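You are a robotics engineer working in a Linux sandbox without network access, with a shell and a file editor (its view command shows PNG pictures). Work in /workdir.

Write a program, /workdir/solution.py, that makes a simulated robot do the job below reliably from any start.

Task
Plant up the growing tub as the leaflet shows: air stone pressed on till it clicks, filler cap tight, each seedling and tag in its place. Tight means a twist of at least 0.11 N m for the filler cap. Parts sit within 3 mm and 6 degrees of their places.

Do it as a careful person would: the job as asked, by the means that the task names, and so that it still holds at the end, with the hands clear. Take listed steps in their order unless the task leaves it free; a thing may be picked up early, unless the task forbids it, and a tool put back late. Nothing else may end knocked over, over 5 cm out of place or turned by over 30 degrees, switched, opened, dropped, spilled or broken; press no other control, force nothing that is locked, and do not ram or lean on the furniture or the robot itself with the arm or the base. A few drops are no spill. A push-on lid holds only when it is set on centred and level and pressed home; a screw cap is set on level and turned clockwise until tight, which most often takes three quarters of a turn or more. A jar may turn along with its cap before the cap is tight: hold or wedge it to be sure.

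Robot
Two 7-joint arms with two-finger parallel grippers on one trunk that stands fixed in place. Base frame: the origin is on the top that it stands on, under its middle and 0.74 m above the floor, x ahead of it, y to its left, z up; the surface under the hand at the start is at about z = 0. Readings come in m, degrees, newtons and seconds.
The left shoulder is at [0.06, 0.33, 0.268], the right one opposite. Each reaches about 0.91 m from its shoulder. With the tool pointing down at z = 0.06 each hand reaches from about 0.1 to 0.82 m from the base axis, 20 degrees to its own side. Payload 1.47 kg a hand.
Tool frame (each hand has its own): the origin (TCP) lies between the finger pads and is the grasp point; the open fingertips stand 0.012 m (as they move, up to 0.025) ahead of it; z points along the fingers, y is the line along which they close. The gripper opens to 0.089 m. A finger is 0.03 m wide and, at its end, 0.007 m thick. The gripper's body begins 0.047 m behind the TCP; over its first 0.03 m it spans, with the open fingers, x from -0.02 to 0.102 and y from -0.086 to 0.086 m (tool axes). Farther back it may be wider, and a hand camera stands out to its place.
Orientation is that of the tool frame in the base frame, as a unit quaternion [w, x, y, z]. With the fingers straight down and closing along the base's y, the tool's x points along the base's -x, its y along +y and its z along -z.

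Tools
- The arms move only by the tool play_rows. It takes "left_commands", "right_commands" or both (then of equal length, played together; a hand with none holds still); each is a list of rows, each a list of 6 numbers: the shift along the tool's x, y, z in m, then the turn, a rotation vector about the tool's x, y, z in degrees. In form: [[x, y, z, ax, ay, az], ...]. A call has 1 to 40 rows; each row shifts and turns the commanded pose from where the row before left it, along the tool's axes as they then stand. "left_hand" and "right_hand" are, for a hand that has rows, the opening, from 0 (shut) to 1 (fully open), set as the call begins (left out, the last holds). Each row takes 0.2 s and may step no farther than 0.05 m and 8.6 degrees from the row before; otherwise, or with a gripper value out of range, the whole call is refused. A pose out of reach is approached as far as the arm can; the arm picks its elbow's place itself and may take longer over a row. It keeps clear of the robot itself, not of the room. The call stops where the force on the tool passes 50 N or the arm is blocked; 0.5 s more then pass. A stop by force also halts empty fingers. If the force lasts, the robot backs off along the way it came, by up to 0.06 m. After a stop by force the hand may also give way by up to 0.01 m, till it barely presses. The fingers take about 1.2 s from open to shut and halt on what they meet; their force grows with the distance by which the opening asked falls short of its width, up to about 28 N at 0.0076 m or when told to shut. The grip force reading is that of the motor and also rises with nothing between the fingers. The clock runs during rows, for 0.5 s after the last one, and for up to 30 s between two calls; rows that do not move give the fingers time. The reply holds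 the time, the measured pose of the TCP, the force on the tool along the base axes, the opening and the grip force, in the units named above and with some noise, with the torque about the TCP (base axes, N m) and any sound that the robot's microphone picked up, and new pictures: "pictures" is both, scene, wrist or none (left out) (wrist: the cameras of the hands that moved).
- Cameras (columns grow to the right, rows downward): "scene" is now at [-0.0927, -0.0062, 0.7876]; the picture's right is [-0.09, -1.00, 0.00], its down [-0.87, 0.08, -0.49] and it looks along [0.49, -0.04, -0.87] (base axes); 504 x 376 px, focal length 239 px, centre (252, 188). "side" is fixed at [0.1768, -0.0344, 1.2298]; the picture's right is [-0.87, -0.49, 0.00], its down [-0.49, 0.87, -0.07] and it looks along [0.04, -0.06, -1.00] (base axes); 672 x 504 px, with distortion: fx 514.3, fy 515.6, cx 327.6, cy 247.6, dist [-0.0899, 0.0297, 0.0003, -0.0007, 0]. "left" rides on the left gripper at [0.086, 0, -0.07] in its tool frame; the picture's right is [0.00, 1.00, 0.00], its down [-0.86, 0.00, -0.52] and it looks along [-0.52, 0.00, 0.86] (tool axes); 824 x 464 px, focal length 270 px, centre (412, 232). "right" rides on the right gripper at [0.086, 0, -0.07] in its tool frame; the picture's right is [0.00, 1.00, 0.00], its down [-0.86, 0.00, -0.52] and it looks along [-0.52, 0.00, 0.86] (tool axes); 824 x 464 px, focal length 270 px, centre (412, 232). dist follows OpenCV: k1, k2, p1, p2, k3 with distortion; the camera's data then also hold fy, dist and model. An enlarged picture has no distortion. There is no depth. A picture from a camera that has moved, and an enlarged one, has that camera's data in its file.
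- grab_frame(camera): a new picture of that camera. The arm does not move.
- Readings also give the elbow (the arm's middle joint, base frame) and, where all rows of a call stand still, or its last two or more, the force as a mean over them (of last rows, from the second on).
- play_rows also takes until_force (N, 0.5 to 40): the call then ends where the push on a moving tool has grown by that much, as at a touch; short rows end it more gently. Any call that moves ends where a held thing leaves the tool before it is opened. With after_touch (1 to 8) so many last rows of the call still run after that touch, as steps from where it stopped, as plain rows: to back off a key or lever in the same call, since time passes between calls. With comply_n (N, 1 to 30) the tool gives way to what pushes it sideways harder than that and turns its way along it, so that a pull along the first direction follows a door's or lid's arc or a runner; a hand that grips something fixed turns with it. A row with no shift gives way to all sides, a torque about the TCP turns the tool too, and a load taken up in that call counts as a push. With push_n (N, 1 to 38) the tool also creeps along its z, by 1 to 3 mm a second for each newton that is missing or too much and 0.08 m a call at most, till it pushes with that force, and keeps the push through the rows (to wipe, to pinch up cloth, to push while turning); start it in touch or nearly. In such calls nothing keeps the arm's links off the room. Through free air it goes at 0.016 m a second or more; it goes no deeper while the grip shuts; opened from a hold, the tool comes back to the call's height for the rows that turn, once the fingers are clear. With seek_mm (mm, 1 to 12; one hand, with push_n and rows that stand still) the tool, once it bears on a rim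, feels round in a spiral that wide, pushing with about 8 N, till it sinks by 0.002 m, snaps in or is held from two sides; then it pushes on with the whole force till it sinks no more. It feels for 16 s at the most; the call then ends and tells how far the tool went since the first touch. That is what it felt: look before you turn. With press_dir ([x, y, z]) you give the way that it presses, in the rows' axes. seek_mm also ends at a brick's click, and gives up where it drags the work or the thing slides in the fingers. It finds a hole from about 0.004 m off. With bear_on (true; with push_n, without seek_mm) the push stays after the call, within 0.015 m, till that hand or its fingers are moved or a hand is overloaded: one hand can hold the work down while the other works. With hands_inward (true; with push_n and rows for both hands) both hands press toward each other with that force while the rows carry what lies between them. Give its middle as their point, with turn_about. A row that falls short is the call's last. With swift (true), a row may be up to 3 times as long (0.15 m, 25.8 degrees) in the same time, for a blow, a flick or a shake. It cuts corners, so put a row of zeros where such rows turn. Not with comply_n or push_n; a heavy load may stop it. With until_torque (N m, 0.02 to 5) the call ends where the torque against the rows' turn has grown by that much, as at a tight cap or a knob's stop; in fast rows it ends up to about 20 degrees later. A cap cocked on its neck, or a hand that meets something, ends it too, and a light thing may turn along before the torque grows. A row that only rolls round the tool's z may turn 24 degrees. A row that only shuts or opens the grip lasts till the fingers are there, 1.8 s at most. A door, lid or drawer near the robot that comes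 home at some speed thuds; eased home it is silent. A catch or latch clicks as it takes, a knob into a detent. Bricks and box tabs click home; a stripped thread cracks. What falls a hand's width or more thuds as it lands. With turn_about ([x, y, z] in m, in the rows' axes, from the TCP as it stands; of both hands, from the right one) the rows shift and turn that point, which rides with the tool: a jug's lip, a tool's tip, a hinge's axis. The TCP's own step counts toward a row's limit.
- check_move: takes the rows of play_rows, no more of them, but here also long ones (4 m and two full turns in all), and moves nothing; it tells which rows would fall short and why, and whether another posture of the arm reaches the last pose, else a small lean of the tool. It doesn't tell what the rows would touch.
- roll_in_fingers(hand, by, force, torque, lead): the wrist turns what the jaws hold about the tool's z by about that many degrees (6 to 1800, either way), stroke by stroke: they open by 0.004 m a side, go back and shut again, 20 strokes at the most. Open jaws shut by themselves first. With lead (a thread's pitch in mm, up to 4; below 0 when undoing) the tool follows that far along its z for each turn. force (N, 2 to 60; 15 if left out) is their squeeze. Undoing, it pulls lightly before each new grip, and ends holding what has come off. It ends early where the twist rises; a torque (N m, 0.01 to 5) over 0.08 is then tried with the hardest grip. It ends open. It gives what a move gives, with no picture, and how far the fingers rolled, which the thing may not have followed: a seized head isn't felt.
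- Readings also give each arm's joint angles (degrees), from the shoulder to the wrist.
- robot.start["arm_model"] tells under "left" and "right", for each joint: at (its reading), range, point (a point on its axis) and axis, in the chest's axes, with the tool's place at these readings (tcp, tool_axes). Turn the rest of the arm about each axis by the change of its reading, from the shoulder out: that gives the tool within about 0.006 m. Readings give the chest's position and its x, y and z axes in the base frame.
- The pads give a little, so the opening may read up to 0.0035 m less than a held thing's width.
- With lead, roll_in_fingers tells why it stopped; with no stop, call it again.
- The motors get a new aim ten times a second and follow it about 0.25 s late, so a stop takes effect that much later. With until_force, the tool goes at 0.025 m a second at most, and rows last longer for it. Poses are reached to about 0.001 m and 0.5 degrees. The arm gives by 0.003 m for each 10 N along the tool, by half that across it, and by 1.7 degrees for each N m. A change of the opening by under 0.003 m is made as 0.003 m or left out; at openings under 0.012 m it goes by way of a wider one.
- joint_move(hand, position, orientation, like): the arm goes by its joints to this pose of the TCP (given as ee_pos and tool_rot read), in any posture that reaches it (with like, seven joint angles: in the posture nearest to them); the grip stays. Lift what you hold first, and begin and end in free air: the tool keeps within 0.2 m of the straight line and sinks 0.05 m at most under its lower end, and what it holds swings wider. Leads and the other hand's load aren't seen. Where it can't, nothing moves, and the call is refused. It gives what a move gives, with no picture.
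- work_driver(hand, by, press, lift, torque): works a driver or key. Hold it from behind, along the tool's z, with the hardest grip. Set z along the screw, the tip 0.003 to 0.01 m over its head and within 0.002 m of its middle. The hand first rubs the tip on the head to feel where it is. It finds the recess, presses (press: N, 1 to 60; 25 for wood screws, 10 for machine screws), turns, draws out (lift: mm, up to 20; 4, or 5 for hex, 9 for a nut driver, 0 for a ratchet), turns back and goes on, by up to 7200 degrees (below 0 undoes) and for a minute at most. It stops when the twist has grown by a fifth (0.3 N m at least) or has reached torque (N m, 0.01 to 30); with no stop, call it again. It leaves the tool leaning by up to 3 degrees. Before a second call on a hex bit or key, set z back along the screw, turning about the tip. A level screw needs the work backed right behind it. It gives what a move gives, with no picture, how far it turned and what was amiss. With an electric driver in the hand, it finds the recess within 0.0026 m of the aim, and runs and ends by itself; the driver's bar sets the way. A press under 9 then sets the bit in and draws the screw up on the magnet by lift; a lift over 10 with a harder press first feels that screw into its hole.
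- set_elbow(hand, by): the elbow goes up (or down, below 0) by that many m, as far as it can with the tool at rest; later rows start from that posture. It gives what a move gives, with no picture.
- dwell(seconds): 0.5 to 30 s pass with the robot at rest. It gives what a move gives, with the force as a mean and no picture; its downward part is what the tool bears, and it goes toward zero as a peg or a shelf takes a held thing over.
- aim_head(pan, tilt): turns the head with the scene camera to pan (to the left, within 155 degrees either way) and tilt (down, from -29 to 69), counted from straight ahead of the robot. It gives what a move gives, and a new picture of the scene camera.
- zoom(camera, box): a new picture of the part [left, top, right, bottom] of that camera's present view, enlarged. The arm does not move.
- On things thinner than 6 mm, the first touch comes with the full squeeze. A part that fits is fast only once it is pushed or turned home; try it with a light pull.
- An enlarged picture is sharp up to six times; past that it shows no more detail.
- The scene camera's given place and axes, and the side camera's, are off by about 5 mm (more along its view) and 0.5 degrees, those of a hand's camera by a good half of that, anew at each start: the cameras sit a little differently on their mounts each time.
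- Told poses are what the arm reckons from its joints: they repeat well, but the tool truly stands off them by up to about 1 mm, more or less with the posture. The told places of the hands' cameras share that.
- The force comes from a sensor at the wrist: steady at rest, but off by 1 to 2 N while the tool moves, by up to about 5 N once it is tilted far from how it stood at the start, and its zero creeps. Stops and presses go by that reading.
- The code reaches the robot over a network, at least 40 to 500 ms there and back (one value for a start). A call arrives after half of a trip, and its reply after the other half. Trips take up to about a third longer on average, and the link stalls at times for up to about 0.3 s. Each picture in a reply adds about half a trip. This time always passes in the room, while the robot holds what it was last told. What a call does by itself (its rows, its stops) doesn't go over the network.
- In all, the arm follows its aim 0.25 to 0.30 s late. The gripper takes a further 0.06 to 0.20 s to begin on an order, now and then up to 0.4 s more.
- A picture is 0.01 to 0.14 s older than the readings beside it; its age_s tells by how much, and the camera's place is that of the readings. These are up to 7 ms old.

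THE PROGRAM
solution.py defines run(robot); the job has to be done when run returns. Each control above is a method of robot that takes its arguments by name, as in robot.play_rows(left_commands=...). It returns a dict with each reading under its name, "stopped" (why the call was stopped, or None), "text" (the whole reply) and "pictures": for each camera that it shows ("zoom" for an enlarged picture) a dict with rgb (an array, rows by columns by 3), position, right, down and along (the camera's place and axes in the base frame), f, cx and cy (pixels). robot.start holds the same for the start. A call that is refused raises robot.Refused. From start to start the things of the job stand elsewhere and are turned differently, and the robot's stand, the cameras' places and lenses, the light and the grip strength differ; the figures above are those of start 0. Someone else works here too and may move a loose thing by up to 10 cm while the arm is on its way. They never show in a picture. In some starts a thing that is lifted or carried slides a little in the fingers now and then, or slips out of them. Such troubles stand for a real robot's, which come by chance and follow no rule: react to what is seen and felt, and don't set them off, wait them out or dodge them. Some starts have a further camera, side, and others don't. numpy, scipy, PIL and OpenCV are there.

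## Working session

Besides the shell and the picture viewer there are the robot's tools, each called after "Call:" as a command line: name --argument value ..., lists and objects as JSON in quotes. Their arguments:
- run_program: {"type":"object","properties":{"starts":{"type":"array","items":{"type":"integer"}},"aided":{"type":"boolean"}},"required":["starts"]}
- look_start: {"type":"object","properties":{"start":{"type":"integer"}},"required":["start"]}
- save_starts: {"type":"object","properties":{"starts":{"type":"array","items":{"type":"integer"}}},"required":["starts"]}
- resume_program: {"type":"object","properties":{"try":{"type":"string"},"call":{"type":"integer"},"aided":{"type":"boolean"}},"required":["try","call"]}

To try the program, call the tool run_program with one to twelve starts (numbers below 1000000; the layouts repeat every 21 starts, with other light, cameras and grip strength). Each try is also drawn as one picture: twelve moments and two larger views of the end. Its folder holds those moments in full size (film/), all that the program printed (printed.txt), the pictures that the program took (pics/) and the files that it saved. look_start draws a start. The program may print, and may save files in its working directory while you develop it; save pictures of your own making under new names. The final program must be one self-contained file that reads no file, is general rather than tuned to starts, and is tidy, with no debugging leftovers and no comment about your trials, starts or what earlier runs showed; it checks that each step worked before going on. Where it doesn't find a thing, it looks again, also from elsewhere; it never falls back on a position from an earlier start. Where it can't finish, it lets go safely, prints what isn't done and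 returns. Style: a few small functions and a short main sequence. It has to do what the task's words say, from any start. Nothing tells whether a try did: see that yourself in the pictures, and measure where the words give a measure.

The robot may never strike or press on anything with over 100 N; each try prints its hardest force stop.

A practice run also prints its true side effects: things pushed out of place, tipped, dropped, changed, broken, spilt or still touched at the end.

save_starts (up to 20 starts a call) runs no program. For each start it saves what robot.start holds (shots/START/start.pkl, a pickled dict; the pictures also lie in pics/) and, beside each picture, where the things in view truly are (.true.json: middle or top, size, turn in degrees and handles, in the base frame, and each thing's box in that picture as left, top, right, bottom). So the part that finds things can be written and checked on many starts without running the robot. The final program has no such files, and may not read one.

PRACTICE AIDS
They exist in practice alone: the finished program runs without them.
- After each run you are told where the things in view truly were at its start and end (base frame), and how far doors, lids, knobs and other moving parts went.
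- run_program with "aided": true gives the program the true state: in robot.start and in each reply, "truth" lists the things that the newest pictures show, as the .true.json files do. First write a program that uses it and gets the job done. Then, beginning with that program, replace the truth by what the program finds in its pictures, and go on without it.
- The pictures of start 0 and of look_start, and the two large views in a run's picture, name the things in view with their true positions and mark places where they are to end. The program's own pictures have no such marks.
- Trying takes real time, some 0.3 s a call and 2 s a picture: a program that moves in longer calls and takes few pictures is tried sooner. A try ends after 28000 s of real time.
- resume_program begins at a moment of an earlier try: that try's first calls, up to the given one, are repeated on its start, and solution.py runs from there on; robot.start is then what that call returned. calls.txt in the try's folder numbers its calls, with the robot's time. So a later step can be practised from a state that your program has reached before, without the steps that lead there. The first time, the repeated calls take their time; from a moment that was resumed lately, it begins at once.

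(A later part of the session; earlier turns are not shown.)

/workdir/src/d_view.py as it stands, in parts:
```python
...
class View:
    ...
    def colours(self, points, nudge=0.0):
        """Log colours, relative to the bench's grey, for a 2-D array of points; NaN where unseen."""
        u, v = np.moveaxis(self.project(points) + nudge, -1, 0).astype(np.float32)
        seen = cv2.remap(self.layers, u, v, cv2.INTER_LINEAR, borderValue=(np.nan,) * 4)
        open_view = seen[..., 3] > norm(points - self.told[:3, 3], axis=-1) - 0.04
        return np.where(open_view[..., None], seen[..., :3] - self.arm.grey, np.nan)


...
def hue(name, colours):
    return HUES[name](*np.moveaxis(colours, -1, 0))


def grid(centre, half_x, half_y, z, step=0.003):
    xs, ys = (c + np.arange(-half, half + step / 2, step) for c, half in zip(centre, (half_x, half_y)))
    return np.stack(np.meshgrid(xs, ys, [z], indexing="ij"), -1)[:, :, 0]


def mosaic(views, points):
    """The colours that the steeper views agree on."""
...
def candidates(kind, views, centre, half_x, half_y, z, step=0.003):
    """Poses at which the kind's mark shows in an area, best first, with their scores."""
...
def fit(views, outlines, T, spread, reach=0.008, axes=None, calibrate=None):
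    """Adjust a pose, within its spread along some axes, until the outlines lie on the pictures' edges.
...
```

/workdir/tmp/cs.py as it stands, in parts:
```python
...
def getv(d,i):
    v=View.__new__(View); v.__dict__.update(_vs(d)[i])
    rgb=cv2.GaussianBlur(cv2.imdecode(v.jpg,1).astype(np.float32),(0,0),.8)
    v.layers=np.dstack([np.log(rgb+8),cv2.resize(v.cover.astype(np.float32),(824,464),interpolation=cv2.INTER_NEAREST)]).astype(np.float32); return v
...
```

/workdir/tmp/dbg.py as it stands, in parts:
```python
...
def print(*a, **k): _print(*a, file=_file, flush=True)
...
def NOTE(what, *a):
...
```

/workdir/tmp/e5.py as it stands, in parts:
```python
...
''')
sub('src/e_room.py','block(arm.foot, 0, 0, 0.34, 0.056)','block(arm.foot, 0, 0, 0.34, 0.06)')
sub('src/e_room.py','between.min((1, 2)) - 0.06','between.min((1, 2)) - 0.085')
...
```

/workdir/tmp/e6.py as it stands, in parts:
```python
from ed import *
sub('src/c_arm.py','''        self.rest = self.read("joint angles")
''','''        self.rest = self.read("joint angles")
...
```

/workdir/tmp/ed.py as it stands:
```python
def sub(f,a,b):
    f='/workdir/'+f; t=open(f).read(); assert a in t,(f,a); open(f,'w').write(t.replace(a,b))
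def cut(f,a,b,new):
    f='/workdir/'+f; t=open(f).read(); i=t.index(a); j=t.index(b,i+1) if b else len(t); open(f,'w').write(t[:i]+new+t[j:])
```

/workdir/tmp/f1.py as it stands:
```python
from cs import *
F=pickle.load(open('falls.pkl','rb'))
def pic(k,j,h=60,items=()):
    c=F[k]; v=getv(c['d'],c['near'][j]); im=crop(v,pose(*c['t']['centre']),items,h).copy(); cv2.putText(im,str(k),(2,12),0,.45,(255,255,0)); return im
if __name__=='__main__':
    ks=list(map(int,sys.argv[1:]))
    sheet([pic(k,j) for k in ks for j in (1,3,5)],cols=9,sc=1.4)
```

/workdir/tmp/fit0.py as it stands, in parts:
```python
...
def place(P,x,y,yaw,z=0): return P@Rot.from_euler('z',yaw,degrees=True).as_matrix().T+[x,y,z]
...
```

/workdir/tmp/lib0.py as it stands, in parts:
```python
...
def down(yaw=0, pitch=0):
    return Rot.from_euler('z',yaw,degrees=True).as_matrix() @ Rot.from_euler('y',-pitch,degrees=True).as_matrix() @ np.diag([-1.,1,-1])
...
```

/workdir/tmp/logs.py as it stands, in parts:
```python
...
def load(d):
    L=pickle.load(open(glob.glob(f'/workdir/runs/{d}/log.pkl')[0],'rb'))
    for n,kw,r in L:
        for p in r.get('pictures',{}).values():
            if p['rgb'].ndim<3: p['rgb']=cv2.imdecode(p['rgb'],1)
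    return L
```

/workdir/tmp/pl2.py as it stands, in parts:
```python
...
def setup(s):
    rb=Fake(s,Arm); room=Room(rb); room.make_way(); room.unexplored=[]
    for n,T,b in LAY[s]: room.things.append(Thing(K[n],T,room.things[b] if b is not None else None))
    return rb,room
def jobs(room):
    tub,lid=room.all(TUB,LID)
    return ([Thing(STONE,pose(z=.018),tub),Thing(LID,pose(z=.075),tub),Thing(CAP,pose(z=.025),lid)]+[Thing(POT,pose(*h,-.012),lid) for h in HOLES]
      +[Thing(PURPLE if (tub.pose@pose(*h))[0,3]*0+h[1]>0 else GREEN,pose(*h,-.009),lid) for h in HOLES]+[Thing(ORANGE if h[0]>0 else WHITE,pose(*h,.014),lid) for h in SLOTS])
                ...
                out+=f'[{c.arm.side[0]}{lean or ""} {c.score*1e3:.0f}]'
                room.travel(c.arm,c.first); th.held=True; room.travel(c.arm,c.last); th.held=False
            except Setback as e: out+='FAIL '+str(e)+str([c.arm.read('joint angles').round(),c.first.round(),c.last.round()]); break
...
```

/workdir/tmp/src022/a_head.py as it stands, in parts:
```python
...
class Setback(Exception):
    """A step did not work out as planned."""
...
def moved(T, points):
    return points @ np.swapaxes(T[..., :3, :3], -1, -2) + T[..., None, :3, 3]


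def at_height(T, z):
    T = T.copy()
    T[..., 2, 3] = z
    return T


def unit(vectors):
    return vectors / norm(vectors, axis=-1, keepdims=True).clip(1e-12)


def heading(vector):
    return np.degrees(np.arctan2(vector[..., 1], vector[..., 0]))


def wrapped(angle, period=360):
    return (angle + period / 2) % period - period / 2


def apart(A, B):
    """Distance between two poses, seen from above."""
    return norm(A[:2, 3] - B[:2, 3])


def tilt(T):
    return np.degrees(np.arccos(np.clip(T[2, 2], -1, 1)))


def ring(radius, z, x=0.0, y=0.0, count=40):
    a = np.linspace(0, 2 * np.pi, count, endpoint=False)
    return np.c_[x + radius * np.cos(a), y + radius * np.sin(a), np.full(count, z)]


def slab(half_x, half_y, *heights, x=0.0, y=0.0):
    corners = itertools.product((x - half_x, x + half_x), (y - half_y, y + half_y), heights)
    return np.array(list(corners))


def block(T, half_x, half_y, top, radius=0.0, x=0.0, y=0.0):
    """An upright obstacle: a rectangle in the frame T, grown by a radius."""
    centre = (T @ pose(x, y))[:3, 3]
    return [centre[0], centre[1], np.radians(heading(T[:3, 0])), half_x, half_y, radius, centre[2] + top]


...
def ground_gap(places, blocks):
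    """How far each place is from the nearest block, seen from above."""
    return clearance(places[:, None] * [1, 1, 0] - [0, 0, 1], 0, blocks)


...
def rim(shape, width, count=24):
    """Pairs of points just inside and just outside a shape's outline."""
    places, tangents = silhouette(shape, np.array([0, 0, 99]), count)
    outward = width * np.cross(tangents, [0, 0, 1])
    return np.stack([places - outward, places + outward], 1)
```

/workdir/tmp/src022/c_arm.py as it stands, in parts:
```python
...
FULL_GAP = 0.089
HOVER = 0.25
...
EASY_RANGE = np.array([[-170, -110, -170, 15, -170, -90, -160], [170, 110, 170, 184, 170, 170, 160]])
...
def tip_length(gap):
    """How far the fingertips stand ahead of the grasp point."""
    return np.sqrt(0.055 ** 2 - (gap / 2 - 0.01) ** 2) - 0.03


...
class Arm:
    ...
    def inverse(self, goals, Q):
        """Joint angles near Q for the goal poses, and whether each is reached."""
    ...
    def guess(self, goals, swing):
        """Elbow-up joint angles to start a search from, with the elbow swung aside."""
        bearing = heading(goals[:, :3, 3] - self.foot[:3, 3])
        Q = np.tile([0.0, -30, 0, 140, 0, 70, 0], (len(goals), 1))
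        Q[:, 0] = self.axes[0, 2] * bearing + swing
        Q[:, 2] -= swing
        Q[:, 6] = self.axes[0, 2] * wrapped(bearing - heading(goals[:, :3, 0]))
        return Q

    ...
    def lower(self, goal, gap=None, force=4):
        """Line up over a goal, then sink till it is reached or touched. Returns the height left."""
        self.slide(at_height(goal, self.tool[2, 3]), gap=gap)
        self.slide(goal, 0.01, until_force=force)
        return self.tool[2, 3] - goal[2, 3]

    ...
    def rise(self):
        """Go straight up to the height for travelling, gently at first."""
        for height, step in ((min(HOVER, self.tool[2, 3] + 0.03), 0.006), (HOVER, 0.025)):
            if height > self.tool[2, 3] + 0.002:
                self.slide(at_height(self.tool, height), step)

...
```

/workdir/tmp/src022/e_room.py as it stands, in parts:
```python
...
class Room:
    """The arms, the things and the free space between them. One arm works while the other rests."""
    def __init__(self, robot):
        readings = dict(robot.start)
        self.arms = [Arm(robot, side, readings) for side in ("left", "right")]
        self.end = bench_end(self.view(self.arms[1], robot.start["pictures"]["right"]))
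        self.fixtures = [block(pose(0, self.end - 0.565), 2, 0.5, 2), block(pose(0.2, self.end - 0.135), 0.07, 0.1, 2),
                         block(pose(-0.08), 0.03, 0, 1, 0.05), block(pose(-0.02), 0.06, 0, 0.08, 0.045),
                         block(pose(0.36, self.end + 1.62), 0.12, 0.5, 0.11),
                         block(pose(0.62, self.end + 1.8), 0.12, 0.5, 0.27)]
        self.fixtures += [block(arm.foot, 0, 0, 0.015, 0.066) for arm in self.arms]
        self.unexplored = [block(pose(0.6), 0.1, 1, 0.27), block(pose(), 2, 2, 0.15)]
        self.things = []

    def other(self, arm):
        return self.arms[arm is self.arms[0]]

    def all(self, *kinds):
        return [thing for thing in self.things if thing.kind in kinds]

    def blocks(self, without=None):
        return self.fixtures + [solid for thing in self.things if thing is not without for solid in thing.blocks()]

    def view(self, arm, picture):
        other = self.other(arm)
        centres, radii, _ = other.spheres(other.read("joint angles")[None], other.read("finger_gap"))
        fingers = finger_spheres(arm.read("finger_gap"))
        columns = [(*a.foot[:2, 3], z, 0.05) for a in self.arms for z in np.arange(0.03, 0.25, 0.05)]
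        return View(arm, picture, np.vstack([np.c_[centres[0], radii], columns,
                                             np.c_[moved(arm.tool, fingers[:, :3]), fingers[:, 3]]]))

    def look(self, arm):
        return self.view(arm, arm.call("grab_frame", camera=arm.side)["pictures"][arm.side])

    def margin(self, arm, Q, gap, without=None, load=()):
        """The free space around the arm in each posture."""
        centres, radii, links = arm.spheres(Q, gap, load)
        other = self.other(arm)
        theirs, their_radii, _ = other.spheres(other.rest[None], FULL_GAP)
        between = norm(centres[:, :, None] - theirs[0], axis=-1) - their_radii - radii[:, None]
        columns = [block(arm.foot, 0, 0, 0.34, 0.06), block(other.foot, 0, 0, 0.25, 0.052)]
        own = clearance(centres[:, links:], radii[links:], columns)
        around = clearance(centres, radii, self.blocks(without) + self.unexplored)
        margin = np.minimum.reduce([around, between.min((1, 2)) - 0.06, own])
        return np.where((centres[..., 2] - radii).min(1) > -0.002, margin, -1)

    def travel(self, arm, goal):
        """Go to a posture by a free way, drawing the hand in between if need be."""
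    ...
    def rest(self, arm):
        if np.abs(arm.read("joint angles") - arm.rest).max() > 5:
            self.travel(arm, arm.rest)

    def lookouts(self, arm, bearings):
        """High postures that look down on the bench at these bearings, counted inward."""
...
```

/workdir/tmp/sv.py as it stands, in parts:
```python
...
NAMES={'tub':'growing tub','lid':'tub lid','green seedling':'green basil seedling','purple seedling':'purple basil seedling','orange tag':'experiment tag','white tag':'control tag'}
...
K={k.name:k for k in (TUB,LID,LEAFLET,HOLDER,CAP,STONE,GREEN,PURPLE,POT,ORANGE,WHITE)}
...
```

```bash
cd /workdir/tmp; cat > ../src/b_kinds.py <<'E'


# ---------------------------------------------------------------- the parts

@dataclass(eq=False)
class Kind:
    """What is known of a part, in its own frame (origin under its middle).

    mark: how to spot it from above: hue, height, contrast and the point pairs that show it.
    outlines: convex bodies, each with the hue in which it stands out.
    solids: the arguments of block() that cover it.
    yaws: the turns in which it looks different.
    width, grip_height: where the fingertips take it.
    rests: the tilts at which it can come to rest.
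    sign: what tells its ends apart: a hue, points that show it and points that don't.
    """
    name: str
    mark: tuple
    outlines: list
    solids: list
    yaws: tuple = (0,)
    width: float = 0.0
    grip_height: float = 0.0
    rests: tuple = (0,)
    sign: tuple = None

    @property
    def round(self):
        return len(self.yaws) == 1

    @property
    def height(self):
        return max(solid[2] for solid in self.solids)

    @property
    def radius(self):
        return norm(self.outlines[0][0][..., :2], axis=-1).max()


def turned(*profile):
    return np.vstack([ring(radius, z) for radius, z in profile])


CORNERS = list(itertools.product((1, -1), (1, -1)))
HOLES = [(0.066 * i, 0.043 * j) for i, j in CORNERS]
SLOTS = [(0.122 * i, 0.043 * j) for i, j in CORNERS]
HALF_TURN = tuple(range(0, 180, 4))
FRONT = rim(slab(0.21, 0.025, 0, y=0.017), 0.009, 48)
PLUG = [(turned((0.0145, 0.0043), (0.0172, 0.0442)), "dark")]
BLADE = [(np.array([slab(0.007, 0.0011, 0, 0.038), slab(0.015, 0.0011, 0.038, 0.068)]), None)]

TUB = Kind("tub", ("blue", 0.07, 0.25, rim(slab(0.147, 0.092, 0), 0.015, 36)),
           [(slab(0.145, 0.09, 0, 0.084), "blue"), (turned((0.0112, 0.006), (0.0112, 0.018)), "pale")],
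           [(0.145, 0.09, 0.003)] + [(0.145, 0.003, 0.085, 0, 0, y) for y in (-0.087, 0.087)]
           + [(0.003, 0.09, 0.085, 0, x, 0) for x in (-0.142, 0.142)], HALF_TURN)
LID = Kind("lid", ("bright", 0.015, 0.3, np.vstack([rim(slab(0.145, 0.09, 0), 0.007, 28)]
                                                   + [rim(ring(0.0223, 0, *hole), -0.007, 4) for hole in HOLES])),
           [(slab(0.145, 0.09, 0.014), "bright")] + [(ring(0.0223, 0.014, *hole), "dark") for hole in HOLES]
           + [(slab(0.0075, 0.0016, 0.029, x=x, y=y), "dark") for x, y in SLOTS],
           [(0.145, 0.09, 0), (0, 0, 0.04, 0.016)], HALF_TURN, 0.032, 0.02)
LEAFLET = Kind("leaflet", ("pale", 0.015, 0.2, FRONT[FRONT[:, 1, 1] < 0.04]),
               [(np.vstack([slab(0.21, 0, 0.004), slab(0.21, 0, 0.264, y=0.15)]), None)],
               [(0.212, 0.095 - y / 2, 1.73 * y + 0.035, 0, 0, 0.095 + y / 2) for y in np.arange(0, 0.15, 0.017)],
               tuple(range(-110, -69, 2)))
HOLDER = Kind("tag holder", ("bright", 0.015, 0.2, rim(slab(0.094, 0.0215, 0), 0.006, 32)),
              [(slab(0.094, 0.0215, 0.012), "bright")], [(0.094, 0.0215, 0.028)], HALF_TURN)
STONE = Kind("air stone", ("blue", 0.015, 0.5, rim(ring(0.0155, 0), 0.007)),
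             [(turned((0.0144, 0), (0.0144, 0.028), (0.009, 0.031)), "blue")], [(0, 0, 0.03, 0.015)],
             (0,), 0.0285, 0.012, (0, 90, 180), ("dark", ring(0.002, 0), ring(0.009, 0)))
CAP = Kind("filler cap", ("red", 0.015, 0.6, rim(ring(0.02, 0), 0.006)),
           [(turned((0.0197, 0.001), (0.0197, 0.0185)), "red")], [(0, 0, 0.018, 0.02)],
           (0,), 0.0396, 0.005, (0, 90, 180), ("dark", ring(0.014, 0), ring(0.018, 0)))
POT = Kind("net pot", ("dark", 0.03, 0.6, rim(ring(0.027, 0), 0.007)),
           [(np.array([turned((0.0165, 0), (0.022, 0.027)), turned((0.0256, 0.027), (0.0256, 0.0368))]), "dark")],
           [(0, 0, 0.036, 0.026)], (0,), 0.049, 0.027, (0, 74, 180))
GREEN, PURPLE = (Kind(f"{colour} seedling", (colour, 0.07, 0.17, rim(ring(0.018, 0), 0.011)), PLUG,
                      [(0, 0, 0.078, 0.019)], (0,), 0.0336, 0.032, (0, 86),
                      (colour, turned((0.009, 0.066), (0.009, 0.074)), ring(0.005, 0.02)))
                 for colour in ("green", "purple"))
ORANGE, WHITE = TAGS = [Kind(f"{colour} tag", (name,), BLADE, [(0.015, 0.002, 0.068)], HALF_TURN, 0.0023, 0.048, (90,))
                        for colour, name in (("orange", "red"), ("white", "bright"))]


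def resting(kind):
    """For each way in which a part can rest: the kind with the mark that it then has, and its pose over the ground."""
    for angle in kind.rests:
        tipped = pose(pitch=angle) @ pose(yaw=90 * (kind in TAGS))
        points = moved(tipped, kind.outlines[0][0]).reshape(-1, 3)
        frame = pose(*-points.mean(0)[:2], -points[:, 2].min()) @ tipped
        body, name = moved(frame, kind.outlines[0][0]), kind.outlines[0][1] or kind.mark[0]
        fallen = replace(kind, mark=(name, body[..., 2].mean(), 0.45, rim(body, 0.005)),
                         yaws=range(0, 360, 15) if angle < 180 else (0,))
        yield (fallen, frame) if angle else (kind, pose())


@dataclass(eq=False)
class Thing:
    """A part in the room, or a seat for one, placed relative to the thing that carries it."""
    kind: Kind
    offset: np.ndarray
    base: "Thing" = None
    away: bool = False

    @property
    def pose(self):
        return self.base.pose @ self.offset if self.base else self.offset

    @property
    def middle(self):
        return (self.pose @ pose(z=self.kind.height / 2))[:3, 3]

    @property
    def upright(self):
        return tilt(self.pose) < 1

    def fills(self, seat):
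        return self.kind is seat.kind and self.upright and not self.away and norm(self.middle - seat.middle) < 0.001

    def blocks(self):
        sunk = self.kind is POT and self.base
        return [] if self.away or sunk else [block(self.pose, *solid) for solid in self.kind.solids]
E
cat > ../src/f_plan.py <<'E'


# ---------------------------------------------------------------- planning

AMPLE = 0.012
TURNS = np.arange(0, 360, 15)
SWINGS = (0, -25, 25, -50, 50, -85, 85)
LEANS = (0, 12, -12, 24, -24, 36, -36, -42, 48, 58)


@dataclass
class Carry:
    """One way to take a thing to a seat: the grip in the thing's frame and the postures above both ends."""
    score: float
    arm: Arm
    grip: np.ndarray
    width: float
    first: np.ndarray
    last: np.ndarray
    seat: Thing


def grips(room, source, lean, seat):
    """Tool poses on a part with level jaws and a lean, the fingertips clear of the ground; and its width."""
    kind, holds = source.kind, []
    flat = kind in TAGS and abs(source.pose[2, 1]) > 0.7
    width = 2 * kind.radius if flat else kind.width
    tips = slab(0.015, width / 2 + 0.015, tip_length(width))
    floors = [(source.pose, room.ground(kind, source.middle) + (0 if flat else 0.003))]
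    floors += [(pose(), kind.grip_height if seat.base else 0.005)] * int(seat.upright)
    for turn in TURNS[::12] + 90 * flat if kind in TAGS else TURNS:
        up = (source.pose @ pose(yaw=turn))[2, :3]
        grip = pose(0, 0, kind.grip_height + 0.006, turn, np.degrees(np.arctan2(up[0], up[2])) - lean, 180)
        grip = grip @ pose(z=0.008 - tip_length(width))
        for frame, floor in floors:
            grip[:3, 3] += frame[2, :3] * max(0, floor - moved(frame @ grip, tips)[:, 2].min())
        holds += [grip] * int(abs(up[1]) < 0.2 and (grip[2, 2] < 0.03 or not seat.upright))
    return np.array(holds), width


def stances(room, arm, tools, gap, without=None):
    """For each tool pose, the best posture above it and a score for the free space on the way down."""
    swings = np.repeat(SWINGS, len(tools))
    low = np.tile(tools, (len(SWINGS), 1, 1))
    high = at_height(low, HOVER)
    above, reached = arm.inverse(high, arm.guess(high, swings))
    below, also_reached = arm.inverse(low, above)
    score = np.where(reached & also_reached, AMPLE, -1)
    for Q in (above, below):
        spare = np.minimum(Q - EASY_RANGE[0], EASY_RANGE[1] - Q).min(1)
        score = np.minimum.reduce([score, room.margin(arm, Q, gap, without), spare * 0.001])
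    for snag in arm.snags:
        near = norm(low[:, :2, 3] - snag[:2, 3], axis=1) < 0.03
        score -= 0.004 * near * (1 + (low[:, :3, 0] @ snag[:3, 0] > 0.9))
    score -= 4e-5 * np.abs(swings) + 1e-5 * np.abs(above[:, 6])
    best = score.reshape(len(SWINGS), -1).argmax(0) * len(tools) + np.arange(len(tools))
    return above[best], score[best]


def ways_round(seat, grip):
    """The turns of a seat in which a gripped thing can be set on it, from above and with level jaws."""
    offsets = [seat.offset @ pose(yaw=turn) for turn in (TURNS if seat.kind.round else TURNS[::12])]
    if not seat.upright:
        pivot = pose(*seat.middle)
        offsets = [pivot @ pose(yaw=turn) @ inv(pivot) @ offset for offset in offsets for turn in TURNS
                   if abs((offset @ grip)[2, 1]) < 0.1 and (offset @ grip)[2, 2] < 0]
    return [replace(seat, offset=offset) for offset in offsets]


def best_carry(room, thing, source, seat, leans):
    """The best single carry of a thing from a source to a seat, with either arm."""
    best = Carry(-1, *[None] * 6)
    for lean, arm in itertools.product(leans, room.arms):
        (holds, width), cost = grips(room, source, lean, seat), 1e-3 * abs(lean) ** 0.4
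        if best.score > AMPLE - cost:
            break
        if not len(holds) or max(apart(arm.foot, source.pose), apart(arm.foot, seat.pose)) > 0.85:
            continue
        first, taking = stances(room, arm, source.pose @ holds, width + 0.027, thing)
        for i in np.argsort(-taking)[:2 - source.upright if thing.kind.round else 6]:
            seats = ways_round(seat, holds[i]) if 1.1 * taking[i] + 0.1 * AMPLE - cost > best.score else []
            if seats:
                last, setting = stances(room, arm, np.array([s.pose @ holds[i] for s in seats]), width + 0.016, thing)
                j = setting.argmax()
                score = min(taking[i], setting[j]) + 0.1 * (taking[i] + setting[j]) - cost
                if score > best.score:
                    best = Carry(score, arm, holds[i], width, first[i], last[j], seats[j])
    return best


def stopovers(room, thing, goal):
    """Free seats where a thing can be set down to be taken anew, handiest first."""
    kind = thing.kind
    if not kind.round:
        return [seat for seat in room.vacant(thing) if min(apart(seat.pose, T) for T in (goal, thing.pose)) > 0.02]
    places = grid((0.35, room.end + 0.58), 0.25, 0.5, 0, 0.025).reshape(-1, 3)
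    space = ground_gap(places, room.blocks(thing)) - kind.radius
    reach = np.min([np.abs(norm(places - arm.foot[:3, 3], axis=1) - 0.4) for arm in room.arms], 0)
    worth = np.minimum(space, 0.06) - 0.15 * norm(places - (thing.pose + goal)[:3, 3] / 2, axis=1)
    worth[(space < 0.02) | (reach > 0.22)] = -1
    spots = []
    while len(spots) < 16 and worth.max() > -1:
        spots.append(pose(*places[worth.argmax()]))
        worth[norm(places - spots[-1][:3, 3], axis=1) < 0.07] = -1
    frames = [pose(), pose(z=0.001) @ list(resting(kind))[1][1]]
    return [Thing(kind, spot @ frame) for frame in frames[:2 - thing.upright] for spot in spots]


def plan(room, thing, seat):
    """The next carry that brings a thing nearer to its seat: straight there, or to a stopover."""
    kind = thing.kind
    last_leans = LEANS if kind in TAGS else LEANS[:1] if kind is CAP else LEANS[:3]
    ready = kind in TAGS or (room.ground(kind, thing.middle) == 0 if kind is LID else thing.upright)
    best = best_carry(room, thing, thing, seat, last_leans * int(ready))
    for stopover in stopovers(room, thing, seat.pose):
        if best.score > 0.006:
            break
        carry = best_carry(room, thing, thing, stopover, LEANS)
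        if carry.score > best.score:
            after = (seat, last_leans) if stopover.upright else (Thing(kind, pose(*stopover.middle[:2])), LEANS)
            carry.score = min(carry.score, best_carry(room, thing, carry.seat, *after).score - 0.003)
            best = max(best, carry, key=lambda option: option.score)
    if best.score < -0.006:
        raise Setback(f"no arm can take the {kind.name} to its place")
    return best
E
python3 - <<'E'
from ed import *
sub('src/c_arm.py','wrapped(bearing - heading(goals[:, :3, 0]))','wrapped(bearing - 90 - heading(goals[:, :3, 1]))')
sub('src/e_room.py','        self.things = []\n','        self.things, self.job, self.stands = [], [], []\n')
sub('src/e_room.py','    def view(self, arm, picture):','''    def ground(self, kind, place):
        """The height at which a part comes to rest at a place: on the bench, the tub or the lid."""
        tops = {TUB: 0.084} if kind is LID else {TUB: 0.006, LID: 0.014}
        return max([0] + [thing.pose[2, 3] + tops[thing.kind] for thing in self.all(*tops)
                          if (np.abs(moved(inv(thing.pose), place[None])[0, :2]) < (0.145, 0.09)).all()])

    def vacant(self, thing):
        """The seats and stands that a thing fits into and that no other thing takes."""
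        others = [other for other in self.things if other.kind.outlines is thing.kind.outlines and other is not thing]
        return [replace(seat, kind=thing.kind) for seat in self.job + self.stands
                if seat.kind.outlines is thing.kind.outlines and all(apart(seat.pose, o.pose) > 0.015 for o in others)]

    def view(self, arm, picture):''')
E
sed -i 's/th.held=True/th.away=True/; s/th.held=False/th.away=False/' pl2.py
python3 - <<'E'
from ed import *
sub('tmp/pl2.py','    return rb,room','    room.job=jobs(room); room.stands=[replace(t) for t in room.all(LID,*TAGS)]\n    return rb,room')
E
(timeout 550 python3 pl2.py 0 1 2 3 4 5 6 7 8 9 10 > pl_a.txt 2>&1 & timeout 550 python3 pl2.py 11 12 13 14 15 16 17 18 19 20 > pl_b.txt 2>&1; wait); cat pl_a.txt pl_b.txt | sed 's/ 1[0-9]\]/]/g; s/ [a-z]*\[[lr]\]\( \|$\)/ /g;s/ [a-z]*\[[lr]\]\( \|$\)/ /g' | cut -c1-330
```

```text
0: fil[l-24][l] net[r-42 9][r] pur[r-24][l] gre[r-36 8][r-12] ora[r] 45 14s
1: net[r] net[r-36 9][r-12] gre[r] ora[r] 39 9s
2: air[l-12] fil[l-24 8][l] net[r-24 7][r] net[r-24 5][l] gre[r12] ora[r12] 48 48s
3: fil[r-24][l] net[r12] pur[r12] ora[r-12] 40 8s
4: air[l12] net[l-12] net[r-42 6][l-12] net[r-12] gre[r-12] whi[l-42 9] 44 19s
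5: net[r-24 8][r] net[r-12 7] pur[r] whi[r] 38 8s
6: air[l-36][l] fil[l-24 6][l 9] net[l-12] net[r-42 6][l] pur[r12 7] pur[r-12 9] whi[r] 47 29s
7: air[r-12 8] lid[r12] net[r12] net[r-12 7] pur[r12] pur[r-12 9] whi[r12] 34 5s
8: air[l-12 8] fil[l-24 8][l] net[r-24][l] pur[r12] gre[r-36][l] ora[r] 46 11s
9: air[l-24 9][l] net[r-24 8][r-12] net[r-36 8][r-12] gre[r] ora[r] 43 13s
10: air[l-12] fil[l-42 7][l] net[r 6] net[r12] net[r24 7][l-12] gre[r] ora[r48 8] 44 61s
11: air[r12] net[r12] gre[r12] ora[r] 34 4s
12: air[r12] net[r] net[r-12 9] pur[r12] whi[r] 34 4s
13: air[l-12 9] net[r] net[r24 7][r12] pur[r12] gre[r-12] whi[r] 41 8s
14: fil[r-24 7][r] net[r] pur[r24 5][r] gre[r-12] gre[r-12 8] whi[r] 39 40s
15: air[l-12 6] net[r-12 9] net[r-36 7][r-12] gre[r-12] gre[r24 7][r] whi[r] 45 23s
16: fil[l-36 9][l] net[r-24 8][l-12] net[r-24 7][r12] pur[r-12 8] ora[l12 9] 48 17s
17: fil[l 9] net[r-24 7][l-12] net[r12] gre[r-12] pur[r-36 8][l-12] whi[l] 51 12s
18: air[r12 9] fil[l-36][l] net[l-12] net[r-36 4][r-12] pur[r-12] gre[r-12 8] whi[r24] 45 56s
19: air[r-36 6][r12 9] net[r12] net[r36 8][r] net[r12] pur[r12] whi[r] 43 13s
20: fil[l-24][l] net[l -4][l] net[r-12] pur[r-12] gre[r-36 8][l] whi[l-24 9] 50 43s
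```

```bash
cd /workdir/tmp; cat > ../src/g_find.py <<'E'


# ---------------------------------------------------------------- finding things

PROUD = {CAP: 0.006, STONE: 0.002}
SUNK = {POT: 0.027, GREEN: 0.036, PURPLE: 0.036, ORANGE: 0.016, WHITE: 0.016}


def level(play):
    """How far a fit may move something that stays on its ground."""
    return [play, play, 0, 400 * play, 0, 0]


def bare_outlines(room, thing):
    """A thing's outlines, less those that its seated parts cover, and with the air stone on its barb."""
    parts = [part for part in room.things if part.base is thing and not part.away]
    outlines = thing.kind.outlines[:1] + [(body, name) for body, name in thing.kind.outlines[1:] if all(
        norm(body.mean(0)[:2] - part.offset[:2, 3]) > 0.01 for part in parts)]
    return outlines + [(moved(part.offset, STONE.outlines[0][0]), None) for part in parts if part.kind is STONE]


def locate(room, thing, views):
    """Measure a thing where it is thought to stand. The last view has to show it."""
    outlines = bare_outlines(room, thing)
    if thing.kind is not LID and room.ground(thing.kind, thing.middle) > 0.006 * (thing.kind is TUB):
        outlines = [(body, None) for body, _ in outlines]
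    T, shares = fit(views, outlines, thing.pose, level(0.01), 0.01)
    NOTE("locate", thing, T, shares)
    if shares[-1] < 0.4:
        raise Setback(f"the {thing.kind.name} is not where it was")
    thing.offset = T


def signed(kind, T, views):
    """How plainly a part's sign shows where it should, from -0.25 to 0.25."""
    if not kind.sign:
        return 0
    name, *points = kind.sign
    facing = [view for view in views if points[0][0, 2] > 0 or unit((inv(T) @ view.told)[:3, 3])[2] < -0.25]
    shown = [[hue(name, view.colours(moved(T, spots)[None])) for spots in points] for view in facing]
    marks = np.array([np.percentile(inner, 80) - outer.mean() for inner, outer in shown])
    return np.nan_to_num(np.nanmean(np.clip(marks - 0.28, -0.25, 0.25)))


def likeness(guess, views, spread):
    """How well the pictures bear out a guess about a part, and the pose that fits them best."""
    floor = SUNK.get(guess.kind, 0) if guess.base else 0
    outlines = [(np.maximum(body, [-1, -1, floor]), None) for body, _ in guess.kind.outlines]
    T, shares = fit(views, outlines, guess.pose, spread, 1.5 * spread[0])
    return np.sort(shares)[len(views) // 3:].mean() + signed(guess.kind, T, views), T


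def explore(room):
    """Look over the bench with both hand cameras, each time from somewhat other places."""
    views, shift = [], (0, -12, 8)[next(room.rounds) % 3]
    for arm in reversed(room.arms):
        own = []
        for posture in room.lookouts(arm, np.array([60, 35, 10, -20]) + shift) + [arm.rest]:
            room.travel(arm, posture)
            own.append(room.look(arm))
        bench = grid((0.25, 0.3 * arm.foot[1, 3]), 0.2, 0.33, 0, 0.01)
        arm.grey = arm.grey + np.nanmedian([view.colours(bench) for view in own], axis=(0, 1, 2))
        views += own
    return views


def look_around(room, arm, place):
    """Pictures of a place from three sides, each from high up and from as low as the hand can go."""
    turns, rises = np.tile(TURNS, 3), np.repeat([0, 0.04, 0.08], len(TURNS))
    tools = np.array([place @ pose(0, 0, rise, turn, roll=180) @ pose(x=0.04) for turn, rise in zip(turns, rises)])
    postures, scores = stances(room, arm, tools, FULL_GAP)
    picks, views, spacing = [], [], np.where(scores > 0.003, 120.0, -999)
    while len(picks) < 3 and spacing.max() > 20:
        picks.append((spacing - 500 * rises + 1000 * scores).argmax())
        spacing = np.minimum(spacing, np.abs(wrapped(turns - turns[picks[-1]])))
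    for i in sorted(picks, key=lambda i: postures[i, 6]):
        room.travel(arm, postures[i])
        views.append(room.look(arm))
        if tools[i, 2, 3] < HOVER - 0.03:
            arm.lower(tools[i], FULL_GAP)
            views.append(room.look(arm))
            arm.rise()
    return views


def sightings(room, thing, views, centre, half_x, half_y):
    """Where and how a lost thing may be lying in an area, best first, with the scores."""
    found, others = [], [other for other in room.things if not other.away and other is not thing]
    taken = room.fixtures + [solid for other in others if other.kind is LEAFLET for solid in other.blocks()]
    levels = {0} | {room.ground(thing.kind, other.middle) for other in others if other.kind in (TUB, LID)}
    for z, (kind, frame) in itertools.product(levels, resting(thing.kind)):
        for score, T in candidates(kind, views, centre, half_x, half_y, z):
            for turn in (0, 180)[:2 - kind.round]:
                guess = Thing(thing.kind, T @ pose(yaw=turn) @ frame)
                if (room.ground(thing.kind, guess.middle) == z and ground_gap(guess.middle[None], taken) > 0
                        and not is_other(guess, others)):
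                    found.append((score + signed(thing.kind, guess.pose, views), guess))
    return sorted(found, key=lambda entry: -entry[0])


def is_other(guess, others):
    """Whether a small part that is known already stands at that place."""
    return any(other.kind.radius < 0.03 and norm(other.middle - guess.middle) < 0.022 for other in others)


def recognise(room, thing, views, place):
    """The best guess of how a thing lies near a place, and how well the pictures bear it out."""
    half = 0.09 + thing.kind.radius
    seats = [replace(seat, offset=pose(z=PROUD.get(seat.kind, 0)) @ seat.offset)
             for seat in room.vacant(thing) if seat.base and apart(seat.pose, place) < half]
    for base in {seat.base for seat in seats if seat.kind is not LID}:
        base.offset = fit(views, bare_outlines(room, base), base.pose, level(0.01), 0.01)[0]
    options = [(0, None)]
    for guess in seats + [guess for _, guess in sightings(room, thing, views, place[:2, 3], half, half)[:16]]:
        score, T = likeness(guess, views, level(0.001 if guess.base else 0.006))
        snug = guess.base and apart(T, guess.pose) < 0.003
        guess = guess if snug else Thing(guess.kind, T)
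        askew_score, T = likeness(guess, views, [0.005, 0.005, 0.005, 10, 10, 10])
        askew = replace(guess, offset=inv(guess.base.pose) @ T if snug else T)
        options += [(score + 0.05 * bool(snug), guess), (askew_score - 0.1, askew)]
    return max(options, key=lambda option: option[0])


def identify(room, thing, place):
    """Look closely whether a thing lies near a place, and how. Returns whether it does."""
    place = at_height(pose(*place[:3, 3]), room.ground(thing.kind, place[:3, 3]) + 0.1)
    views = []
    for arm in sorted(room.arms, key=lambda arm: abs(apart(arm.foot, place) - 0.4)):
        views += look_around(room, arm, place) if len(views) < 3 else []
    score, guess = recognise(room, thing, views, place) if views else (0, None)
    NOTE("identify", thing, guess.pose if guess else place, score, len(views), guess.base.kind.name if guess and guess.base else "")
    if score > 0.65:
        thing.offset, thing.base, thing.away = guess.offset, guess.base, False
    return score > 0.65


def search(room, thing, views):
    """Find a lost thing: where the wide views show its like, where it was last, or in a free seat."""
    leads = sightings(room, thing, views, *room.bench) + [(0.7, replace(thing))]
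    leads += [(0.5, seat) for seat in room.vacant(thing)]
    tried = []
    for _, lead in sorted(leads, key=lambda lead: 0.5 * apart(lead[1].pose, thing.pose) - lead[0]):
        if len(tried) < 7 and all(apart(lead.pose, place) > 0.06 for place in tried):
            tried.append(pose(*lead.middle))
            if identify(room, thing, tried[-1]):
                return
    raise Setback(f"a {thing.kind.name} is not in sight")


def take_stock(room, views):
    """Find the large things anew, and mark the small ones as away that don't show where they were."""
    taken = list(room.fixtures)
    for kind in (TUB, LID, LEAFLET, HOLDER, CAP, STONE, GREEN, PURPLE, POT):
        wanted = [thing for thing in room.all(kind) if not thing.base and not (thing.away and room.job)]
        found = wanted and candidates(kind, views, *room.bench, wanted[0].pose[2, 3])
        for thing in wanted:
            small = kind.radius < 0.03
            reach = 0.015 if small and room.job else 9
            T = next((T for score, T in found if score > 0.55 and apart(T, thing.pose) < reach
                      and ground_gap(T[None, :3, 3], taken) > 0.012), None)
            if T is None and not small and not room.job:
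                raise Setback(f"the {kind.name} is not in sight")
            if T is not None:
                T = T @ pose(yaw=180 * (kind is not LEAFLET and T[:3, 0] @ thing.pose[:3, 0] < 0))
                thing.offset = fit(views, bare_outlines(room, thing), T, level(0.01), 0.012)[0]
            thing.away = T is None and small
            taken += thing.blocks()


def list_tags(holder, views):
    """The holder's four tags; the two redder ones are the orange ones."""
    places = [pose(x, 0, 0.012) for x in (-0.072, -0.024, 0.024, 0.072)]
    head = grid((0, 0), 0.01, 0.01, 0, 0.004)[..., [0, 2, 1]] + [0, 0, 0.053]
    redness = [np.nanmedian([hue("red", view.colours(moved(holder.pose @ place, head))) for view in views])
               for place in places]
    return [Thing(ORANGE if rank >= 2 else WHITE, place, holder)
            for place, rank in zip(places, np.argsort(np.argsort(redness)))]


def calibrate(room, arm, far_views):
    """Learn how a hand's camera sits, from pictures of the tub or the lid."""
    thing = min(room.all(TUB, LID), key=lambda thing: apart(arm.foot, thing.pose) + 0.15 * (thing.kind is LID))
    views = look_around(room, arm, thing.pose @ pose(z=thing.kind.height + 0.07))
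    own = [view for view in far_views if view.arm is arm]
    thing.offset, shares = fit(own + views, thing.kind.outlines, thing.pose, level(0.01), 0.01, calibrate=arm)
    NOTE("calibrate", thing, thing.pose, shares.round(2), arm.mount)
    if shares[-len(views):].min() < 0.4:
        raise Setback(f"the {thing.kind.name} did not stay where it was")
    return views


def face_tube(tub, views):
    """Turn the tub's frame so that its air tube leads off along +y."""
    ridges = []
    for side in (1, -1):
        strip = hue("bright", mosaic(views, moved(tub.pose, grid((0, 0.038 * side), 0.014, 0.016, 0.009, 0.002))))
        ridges.append(np.nanmean(strip[3:-3].max(0) - np.maximum(strip[0], strip[-1])))
    tub.offset = tub.offset @ pose(yaw=180 * int(np.argmax(ridges)))
    NOTE("tube", tub, tub.pose, *ridges)


def list_job(tub, lid):
    """The leaflet's steps, in order. The lid's frame has the air tube at +y once it is on."""
    return ([Thing(STONE, pose(z=0.018), tub), Thing(LID, pose(z=0.075), tub), Thing(CAP, pose(z=0.025), lid)]
            + [Thing(POT, pose(x, y, -0.012), lid) for x, y in HOLES]
            + [Thing(PURPLE if y > 0 else GREEN, pose(x, y, -0.009), lid) for x, y in HOLES]
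            + [Thing(ORANGE if x > 0 else WHITE, pose(x, y, 0.014), lid) for x, y in SLOTS])


def survey(room):
    """Find all parts, calibrate both cameras and list the job."""
    kinds = [TUB, LID, HOLDER, LEAFLET, CAP, STONE] + [GREEN, PURPLE] * 2 + [POT] * 4
    tub, lid, holder, *_ = room.things = [Thing(kind, pose(0.3), away=True) for kind in kinds]
    room.explored = False
    views = explore(room)
    take_stock(room, views)
    room.things += list_tags(holder, views)
    room.explored = True
    face_tube(tub, [view for arm in room.arms for view in calibrate(room, arm, views)])
    room.job, room.stands = list_job(tub, lid), [replace(thing) for thing in room.all(LID, *TAGS)]


def regroup(room):
    """Look over the bench again and find whatever has moved, slipped or fallen."""
    views = explore(room)
    take_stock(room, views)
    for thing in room.things:
        if thing.away:
            search(room, thing, views)
E
python3 - <<'E'
from ed import *
sub('src/e_room.py','''        self.unexplored = [block(pose(0.6), 0.1, 1, 0.27), block(pose(), 2, 2, 0.15)]
        self.things, self.job, self.stands = [], [], []
''','''        self.bench = (0.32, self.end + 0.56), 0.39, 0.58
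        self.things, self.job, self.stands = [], [], []
        self.explored, self.rounds = False, itertools.count()
''')
sub('src/e_room.py','''        return self.fixtures + [solid for thing in self.things if thing is not without for solid in thing.blocks()]
''','''        if not self.explored:
            return self.fixtures + [block(pose(0.6), 0.1, 1, 0.27), block(pose(), 2, 2, 0.15)]
        return self.fixtures + [solid for thing in self.things if thing is not without for solid in thing.blocks()]
''')
sub('src/e_room.py','self.blocks(without) + self.unexplored','self.blocks(without)')
sub('tmp/pl2.py','room.unexplored=[]','room.explored=True')
E
cat > f4.py <<'E'
from f1 import *
np.set_printoptions(precision=2,suppress=True,linewidth=200)
RN={v:k for k,v in NAMES.items()}
@functools.lru_cache(1)
def base_room(d):
    L=pickle.load(open(f'/workdir/runs/{d}/log.pkl','rb')); st=L[0][2]
    for p in st['pictures'].values(): pass
    return Room(types.SimpleNamespace(start=st))
def scene(c):
    room=base_room(c['d']); room.things=[]; room.explored=True; me=None
    for t in c['all']:
        n=RN.get(t['name'],t['name']); n='leaflet' if 'leaflet' in n else 'tag holder' if 'holder' in n else n
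        if n not in K or t['centre'][2]<0: continue
        k=K[n]
        if any(o.kind is k and norm(o.middle-t['centre'])<.012 for o in room.things): continue
        if k is LEAFLET: continue
        z=t['foot_top_z'][0] if k in(LID,) else 0
        T=pose(*t['centre'][:2],t['centre'][2]-k.height/2,t['yaw'])
        if k in (TUB,HOLDER): T[2,3]=0
        if k is LID: T[2,3]=.075 if t['centre'][2]>.06 else 0
        th=Thing(k,T); room.things.append(th)
    V=[getv(c['d'],i) for i in c['far']]
    for k in (TUB,LID,HOLDER):
        for th in room.all(k):
            if k is TUB and room.all(LID)[0].pose[2,3]>.05: th.offset=at_height(room.all(LID)[0].pose,0); continue
            th.offset=max(candidates(k,V,*room.bench,th.pose[2,3]),key=lambda e:e[0])[1]; th.offset=fit(V,k.outlines[:1],th.pose,level(.01),.012)[0]
    room.things.append(Thing(LEAFLET,candidates(LEAFLET,V,*room.bench,0)[0][1]))
    tub,lid,holder=(room.all(k)[0] for k in (TUB,LID,HOLDER))
    room.job=list_job(tub,lid); room.stands=[Thing(ORANGE,pose(x,0,.012),holder) for x in (-.072,-.024,.024,.072)]
    return room,V
if __name__=='__main__':
  last=None
  for k in list(map(int,sys.argv[1:])) or range(len(F)):
    c=F[k]; t=c['t']; kind=K[RN.get(t['name'],t['name'])]
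    if not c['near']: continue
    if c['d']!=last: room,far=scene(c); last=c['d']
    me=min(room.all(kind),key=lambda th:norm(th.middle-t['centre'])); me.away=True
    t0=time.time(); S=sightings(room,me,far,*room.bench); P=[]; rank=None
    for sc,g in S:
        if norm((g.middle-t['centre'])[:2])<.06: rank=(len(P),round(sc,2)); break
        if all(norm((g.middle-p)[:2])>.06 for p in P): P.append(g.middle)
    t1=time.time(); V=[getv(c['d'],i) for i in c['near']]
    sc,g=recognise(room,me,V,pose(*t['centre']))
    me.away=True; me2=Thing(kind,me.pose,away=True); me.away=False
    fs,fg=recognise(room,me2,V,pose(*t['centre']))
    print(k,kind.name[:6],t['tilt'],'far',rank,f'{t1-t0:.0f}s near {sc:.2f}',*([f't{tilt(g.pose):.0f} e{norm(g.middle-t["centre"])*1e3:.0f}',g.base.kind.name if g.base else ''] if g else []),f'false {fs:.2f} {(time.time()-t1)/2:.0f}s',flush=True)
E
(timeout 570 python3 f4.py $(seq 0 29) > f4a.txt 2>&1 & timeout 570 python3 f4.py $(seq 30 61) > f4b.txt 2>&1; wait); cat f4a.txt f4b.txt | paste - - | column -t -s$'\t'
```

```text
bash: column: command not found
```

```bash
cd /workdir/tmp; cat f4a.txt f4b.txt
```

```text
Traceback (most recent call last):
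  File "/workdir/tmp/f4.py", line 36, in <module>
    if c['d']!=last: room,far=scene(c); last=c['d']
                              ~~~~~^^^
  File "/workdir/tmp/f4.py", line 28, in scene
    tub,lid,holder=(room.all(k)[0] for k in (TUB,LID,HOLDER))
    ^^^^^^^^^^^^^^
  File "/workdir/tmp/f4.py", line 28, in <genexpr>
    tub,lid,holder=(room.all(k)[0] for k in (TUB,LID,HOLDER))
                    ~~~~~~~~~~~^^^
IndexError: list index out of range
Traceback (most recent call last):
  File "/workdir/tmp/f4.py", line 36, in <module>
    if c['d']!=last: room,far=scene(c); last=c['d']
                              ~~~~~^^^
  File "/workdir/tmp/f4.py", line 28, in scene
    tub,lid,holder=(room.all(k)[0] for k in (TUB,LID,HOLDER))
    ^^^^^^^^^^^^^^
  File "/workdir/tmp/f4.py", line 28, in <genexpr>
    tub,lid,holder=(room.all(k)[0] for k in (TUB,LID,HOLDER))
                    ~~~~~~~~~~~^^^
IndexError: list index out of range
```

```bash
cd /workdir/tmp; python3 -c "
import pickle
F=pickle.load(open('falls.pkl','rb')); print({t['name'] for c in F for t in c['all']})"
python3 - <<'E'
from ed import *
sub('tmp/f4.py','    for k in (TUB,LID,HOLDER):\n','    room.things+=[Thing(k,pose()) for k in (TUB,HOLDER) if not room.all(k)]\n    for k in (LID,TUB,HOLDER):\n')
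E
(timeout 570 python3 f4.py $(seq 0 29) > f4a.txt 2>&1 & timeout 570 python3 f4.py $(seq 30 61) > f4b.txt 2>&1; wait); cat f4a.txt f4b.txt
```

```text
{'tub lid', 'green basil seedling', 'control tag', 'net pot', 'growing tub', 'air stone', 'experiment tag', 'filler cap', 'purple basil seedling'}
0 net po 43 far (0, np.float64(0.99)) 1s near 0.61 t0 e17 lid false 0.58 6s
1 green  86 far (3, np.float64(0.73)) 2s near 0.97 t86 e1  false 0.37 4s
2 orange 90 far None 1s near 0.41 t0 e122 lid false 0.41 1s
3 white  0 far (11, np.float64(0.38)) 1s near 0.85 t0 e0 tag holder false 0.54 5s
5 purple 86 far (1, np.float64(0.73)) 2s near 0.84 t86 e1  false 0.56 4s
6 filler 90 far (0, np.float64(0.99)) 1s near 1.00 t90 e1  false 0.00 1s
7 green  86 far (0, np.float64(0.84)) 1s near 1.13 t86 e1  false 0.63 4s
8 white  90 far (0, np.float64(0.68)) 1s near 0.94 t90 e1  false 0.51 5s
9 net po 0 far (0, np.float64(0.93)) 2s near 0.98 t0 e1  false 0.51 3s
10 purple 86 far (5, np.float64(0.6)) 2s near 0.50 t98 e102  false 0.50 5s
11 net po 74 far (0, np.float64(0.93)) 1s near 0.57 t10 e11  false 0.56 5s
12 orange 0 far None 1s near 0.90 t0 e1 tag holder false 0.38 1s
13 filler 0 far (0, np.float64(0.96)) 1s near 1.00 t0 e1  false 0.64 2s
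15 white  0 far (15, np.float64(0.34)) 1s near 0.88 t0 e1 tag holder false 0.50 4s
17 net po 0 far (0, np.float64(0.94)) 2s near 0.85 t0 e2  false 0.53 2s
19 orange 6 far None 1s near 0.75 t0 e1  false 0.00 0s
20 filler 0 far (0, np.float64(0.99)) 1s near 1.00 t0 e1  false 0.00 1s
21 net po 0 far (0, np.float64(0.9)) 2s near 0.97 t0 e1  false 0.45 4s
22 net po 0 far (0, np.float64(0.95)) 2s near 0.96 t0 e2  false 0.43 2s
23 green  86 far (0, np.float64(0.86)) 2s near 1.15 t86 e2  false 0.55 1s
24 orange 90 far (0, np.float64(0.65)) 1s near 0.95 t90 e2  false 0.56 1s
25 white  3 far (18, np.float64(0.37)) 1s near 0.79 t0 e2  false 0.51 5s
26 net po 74 far (0, np.float64(0.94)) 2s near 0.98 t74 e1  false 0.52 4s
27 purple 86 far (2, np.float64(0.58)) 2s near 0.46 t0 e22  false 0.46 4s
28 air st 0 far (5, np.float64(0.44)) 2s near 0.85 t0 e1  false 0.51 5s
29 filler 180 far (0, np.float64(1.14)) 3s near 1.16 t180 e1  false 0.37 3s
30 net po 74 far (0, np.float64(0.99)) 2s near 0.99 t74 e0  false 0.44 5s
31 green  86 far (0, np.float64(1.07)) 2s near 0.82 t86 e54  false 0.82 4s
32 orange 0 far None 1s near 0.89 t0 e1 tag holder false 0.55 1s
33 net po 180 far (0, np.float64(0.92)) 2s near 0.95 t180 e1  false 0.47 4s
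34 white  9 far (8, np.float64(0.42)) 1s near 0.60 t9 e6  false 0.50 4s
35 purple 0 far (0, np.float64(1.13)) 2s near 1.15 t0 e1  false 0.54 4s
36 air st 90 far (0, np.float64(0.94)) 3s near 0.72 t0 e2  false 0.47 4s
37 filler 0 far (0, np.float64(0.98)) 2s near 0.97 t0 e1  false 0.68 5s
39 white  8 far (7, np.float64(0.39)) 1s near 0.59 t0 e4 tag holder false 0.51 3s
41 purple 0 far (0, np.float64(1.15)) 1s near 1.11 t0 e1  false 0.50 3s
42 orange 90 far (0, np.float64(0.53)) 1s near 0.88 t90 e2  false 0.38 2s
43 green  86 far (0, np.float64(0.78)) 1s near 1.13 t86 e1  false 0.59 2s
44 net po 0 far (0, np.float64(0.98)) 1s near 1.00 t0 e2  false 0.55 4s
45 orange 90 far (0, np.float64(0.54)) 1s near 0.92 t90 e1  false 0.43 2s
46 purple 86 far (1, np.float64(0.7)) 1s near 1.03 t86 e2  false 0.51 3s
47 white  0 far (11, np.float64(0.35)) 1s near 0.85 t0 e0 tag holder false 0.54 4s
48 filler 0 far (0, np.float64(0.99)) 1s near 1.00 t0 e1  false 0.00 1s
49 net po 74 far (0, np.float64(0.93)) 2s near 0.96 t74 e1  false 0.44 4s
50 green  86 far (2, np.float64(0.66)) 2s near 1.14 t86 e1  false 0.55 2s
51 white  103 far (0, np.float64(0.58)) 1s near 0.83 t90 e8  false 0.54 5s
52 net po 180 far (0, np.float64(0.82)) 2s near 0.97 t180 e1  false 0.50 2s
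53 purple 86 far (2, np.float64(0.7)) 2s near 0.93 t86 e1  false 0.50 3s
54 orange 90 far (0, np.float64(0.67)) 1s near 0.94 t90 e1  false 0.25 1s
55 filler 0 far (0, np.float64(0.99)) 2s near 1.00 t0 e1  false 0.00 1s
56 orange 9 far None 1s near 0.82 t0 e1  false 0.50 1s
57 white  90 far (0, np.float64(0.67)) 1s near 0.90 t90 e2  false 0.67 6s
58 net po 0 far (0, np.float64(0.99)) 2s near 0.95 t0 e1  false 0.49 4s
59 purple 0 far (0, np.float64(0.99)) 3s near 1.13 t0 e1  false 0.66 6s
60 air st 180 far (0, np.float64(0.77)) 2s near 1.22 t180 e1  false 0.54 3s
61 filler 0 far (0, np.float64(0.98)) 2s near 1.00 t0 e0  false 0.00 1s
```

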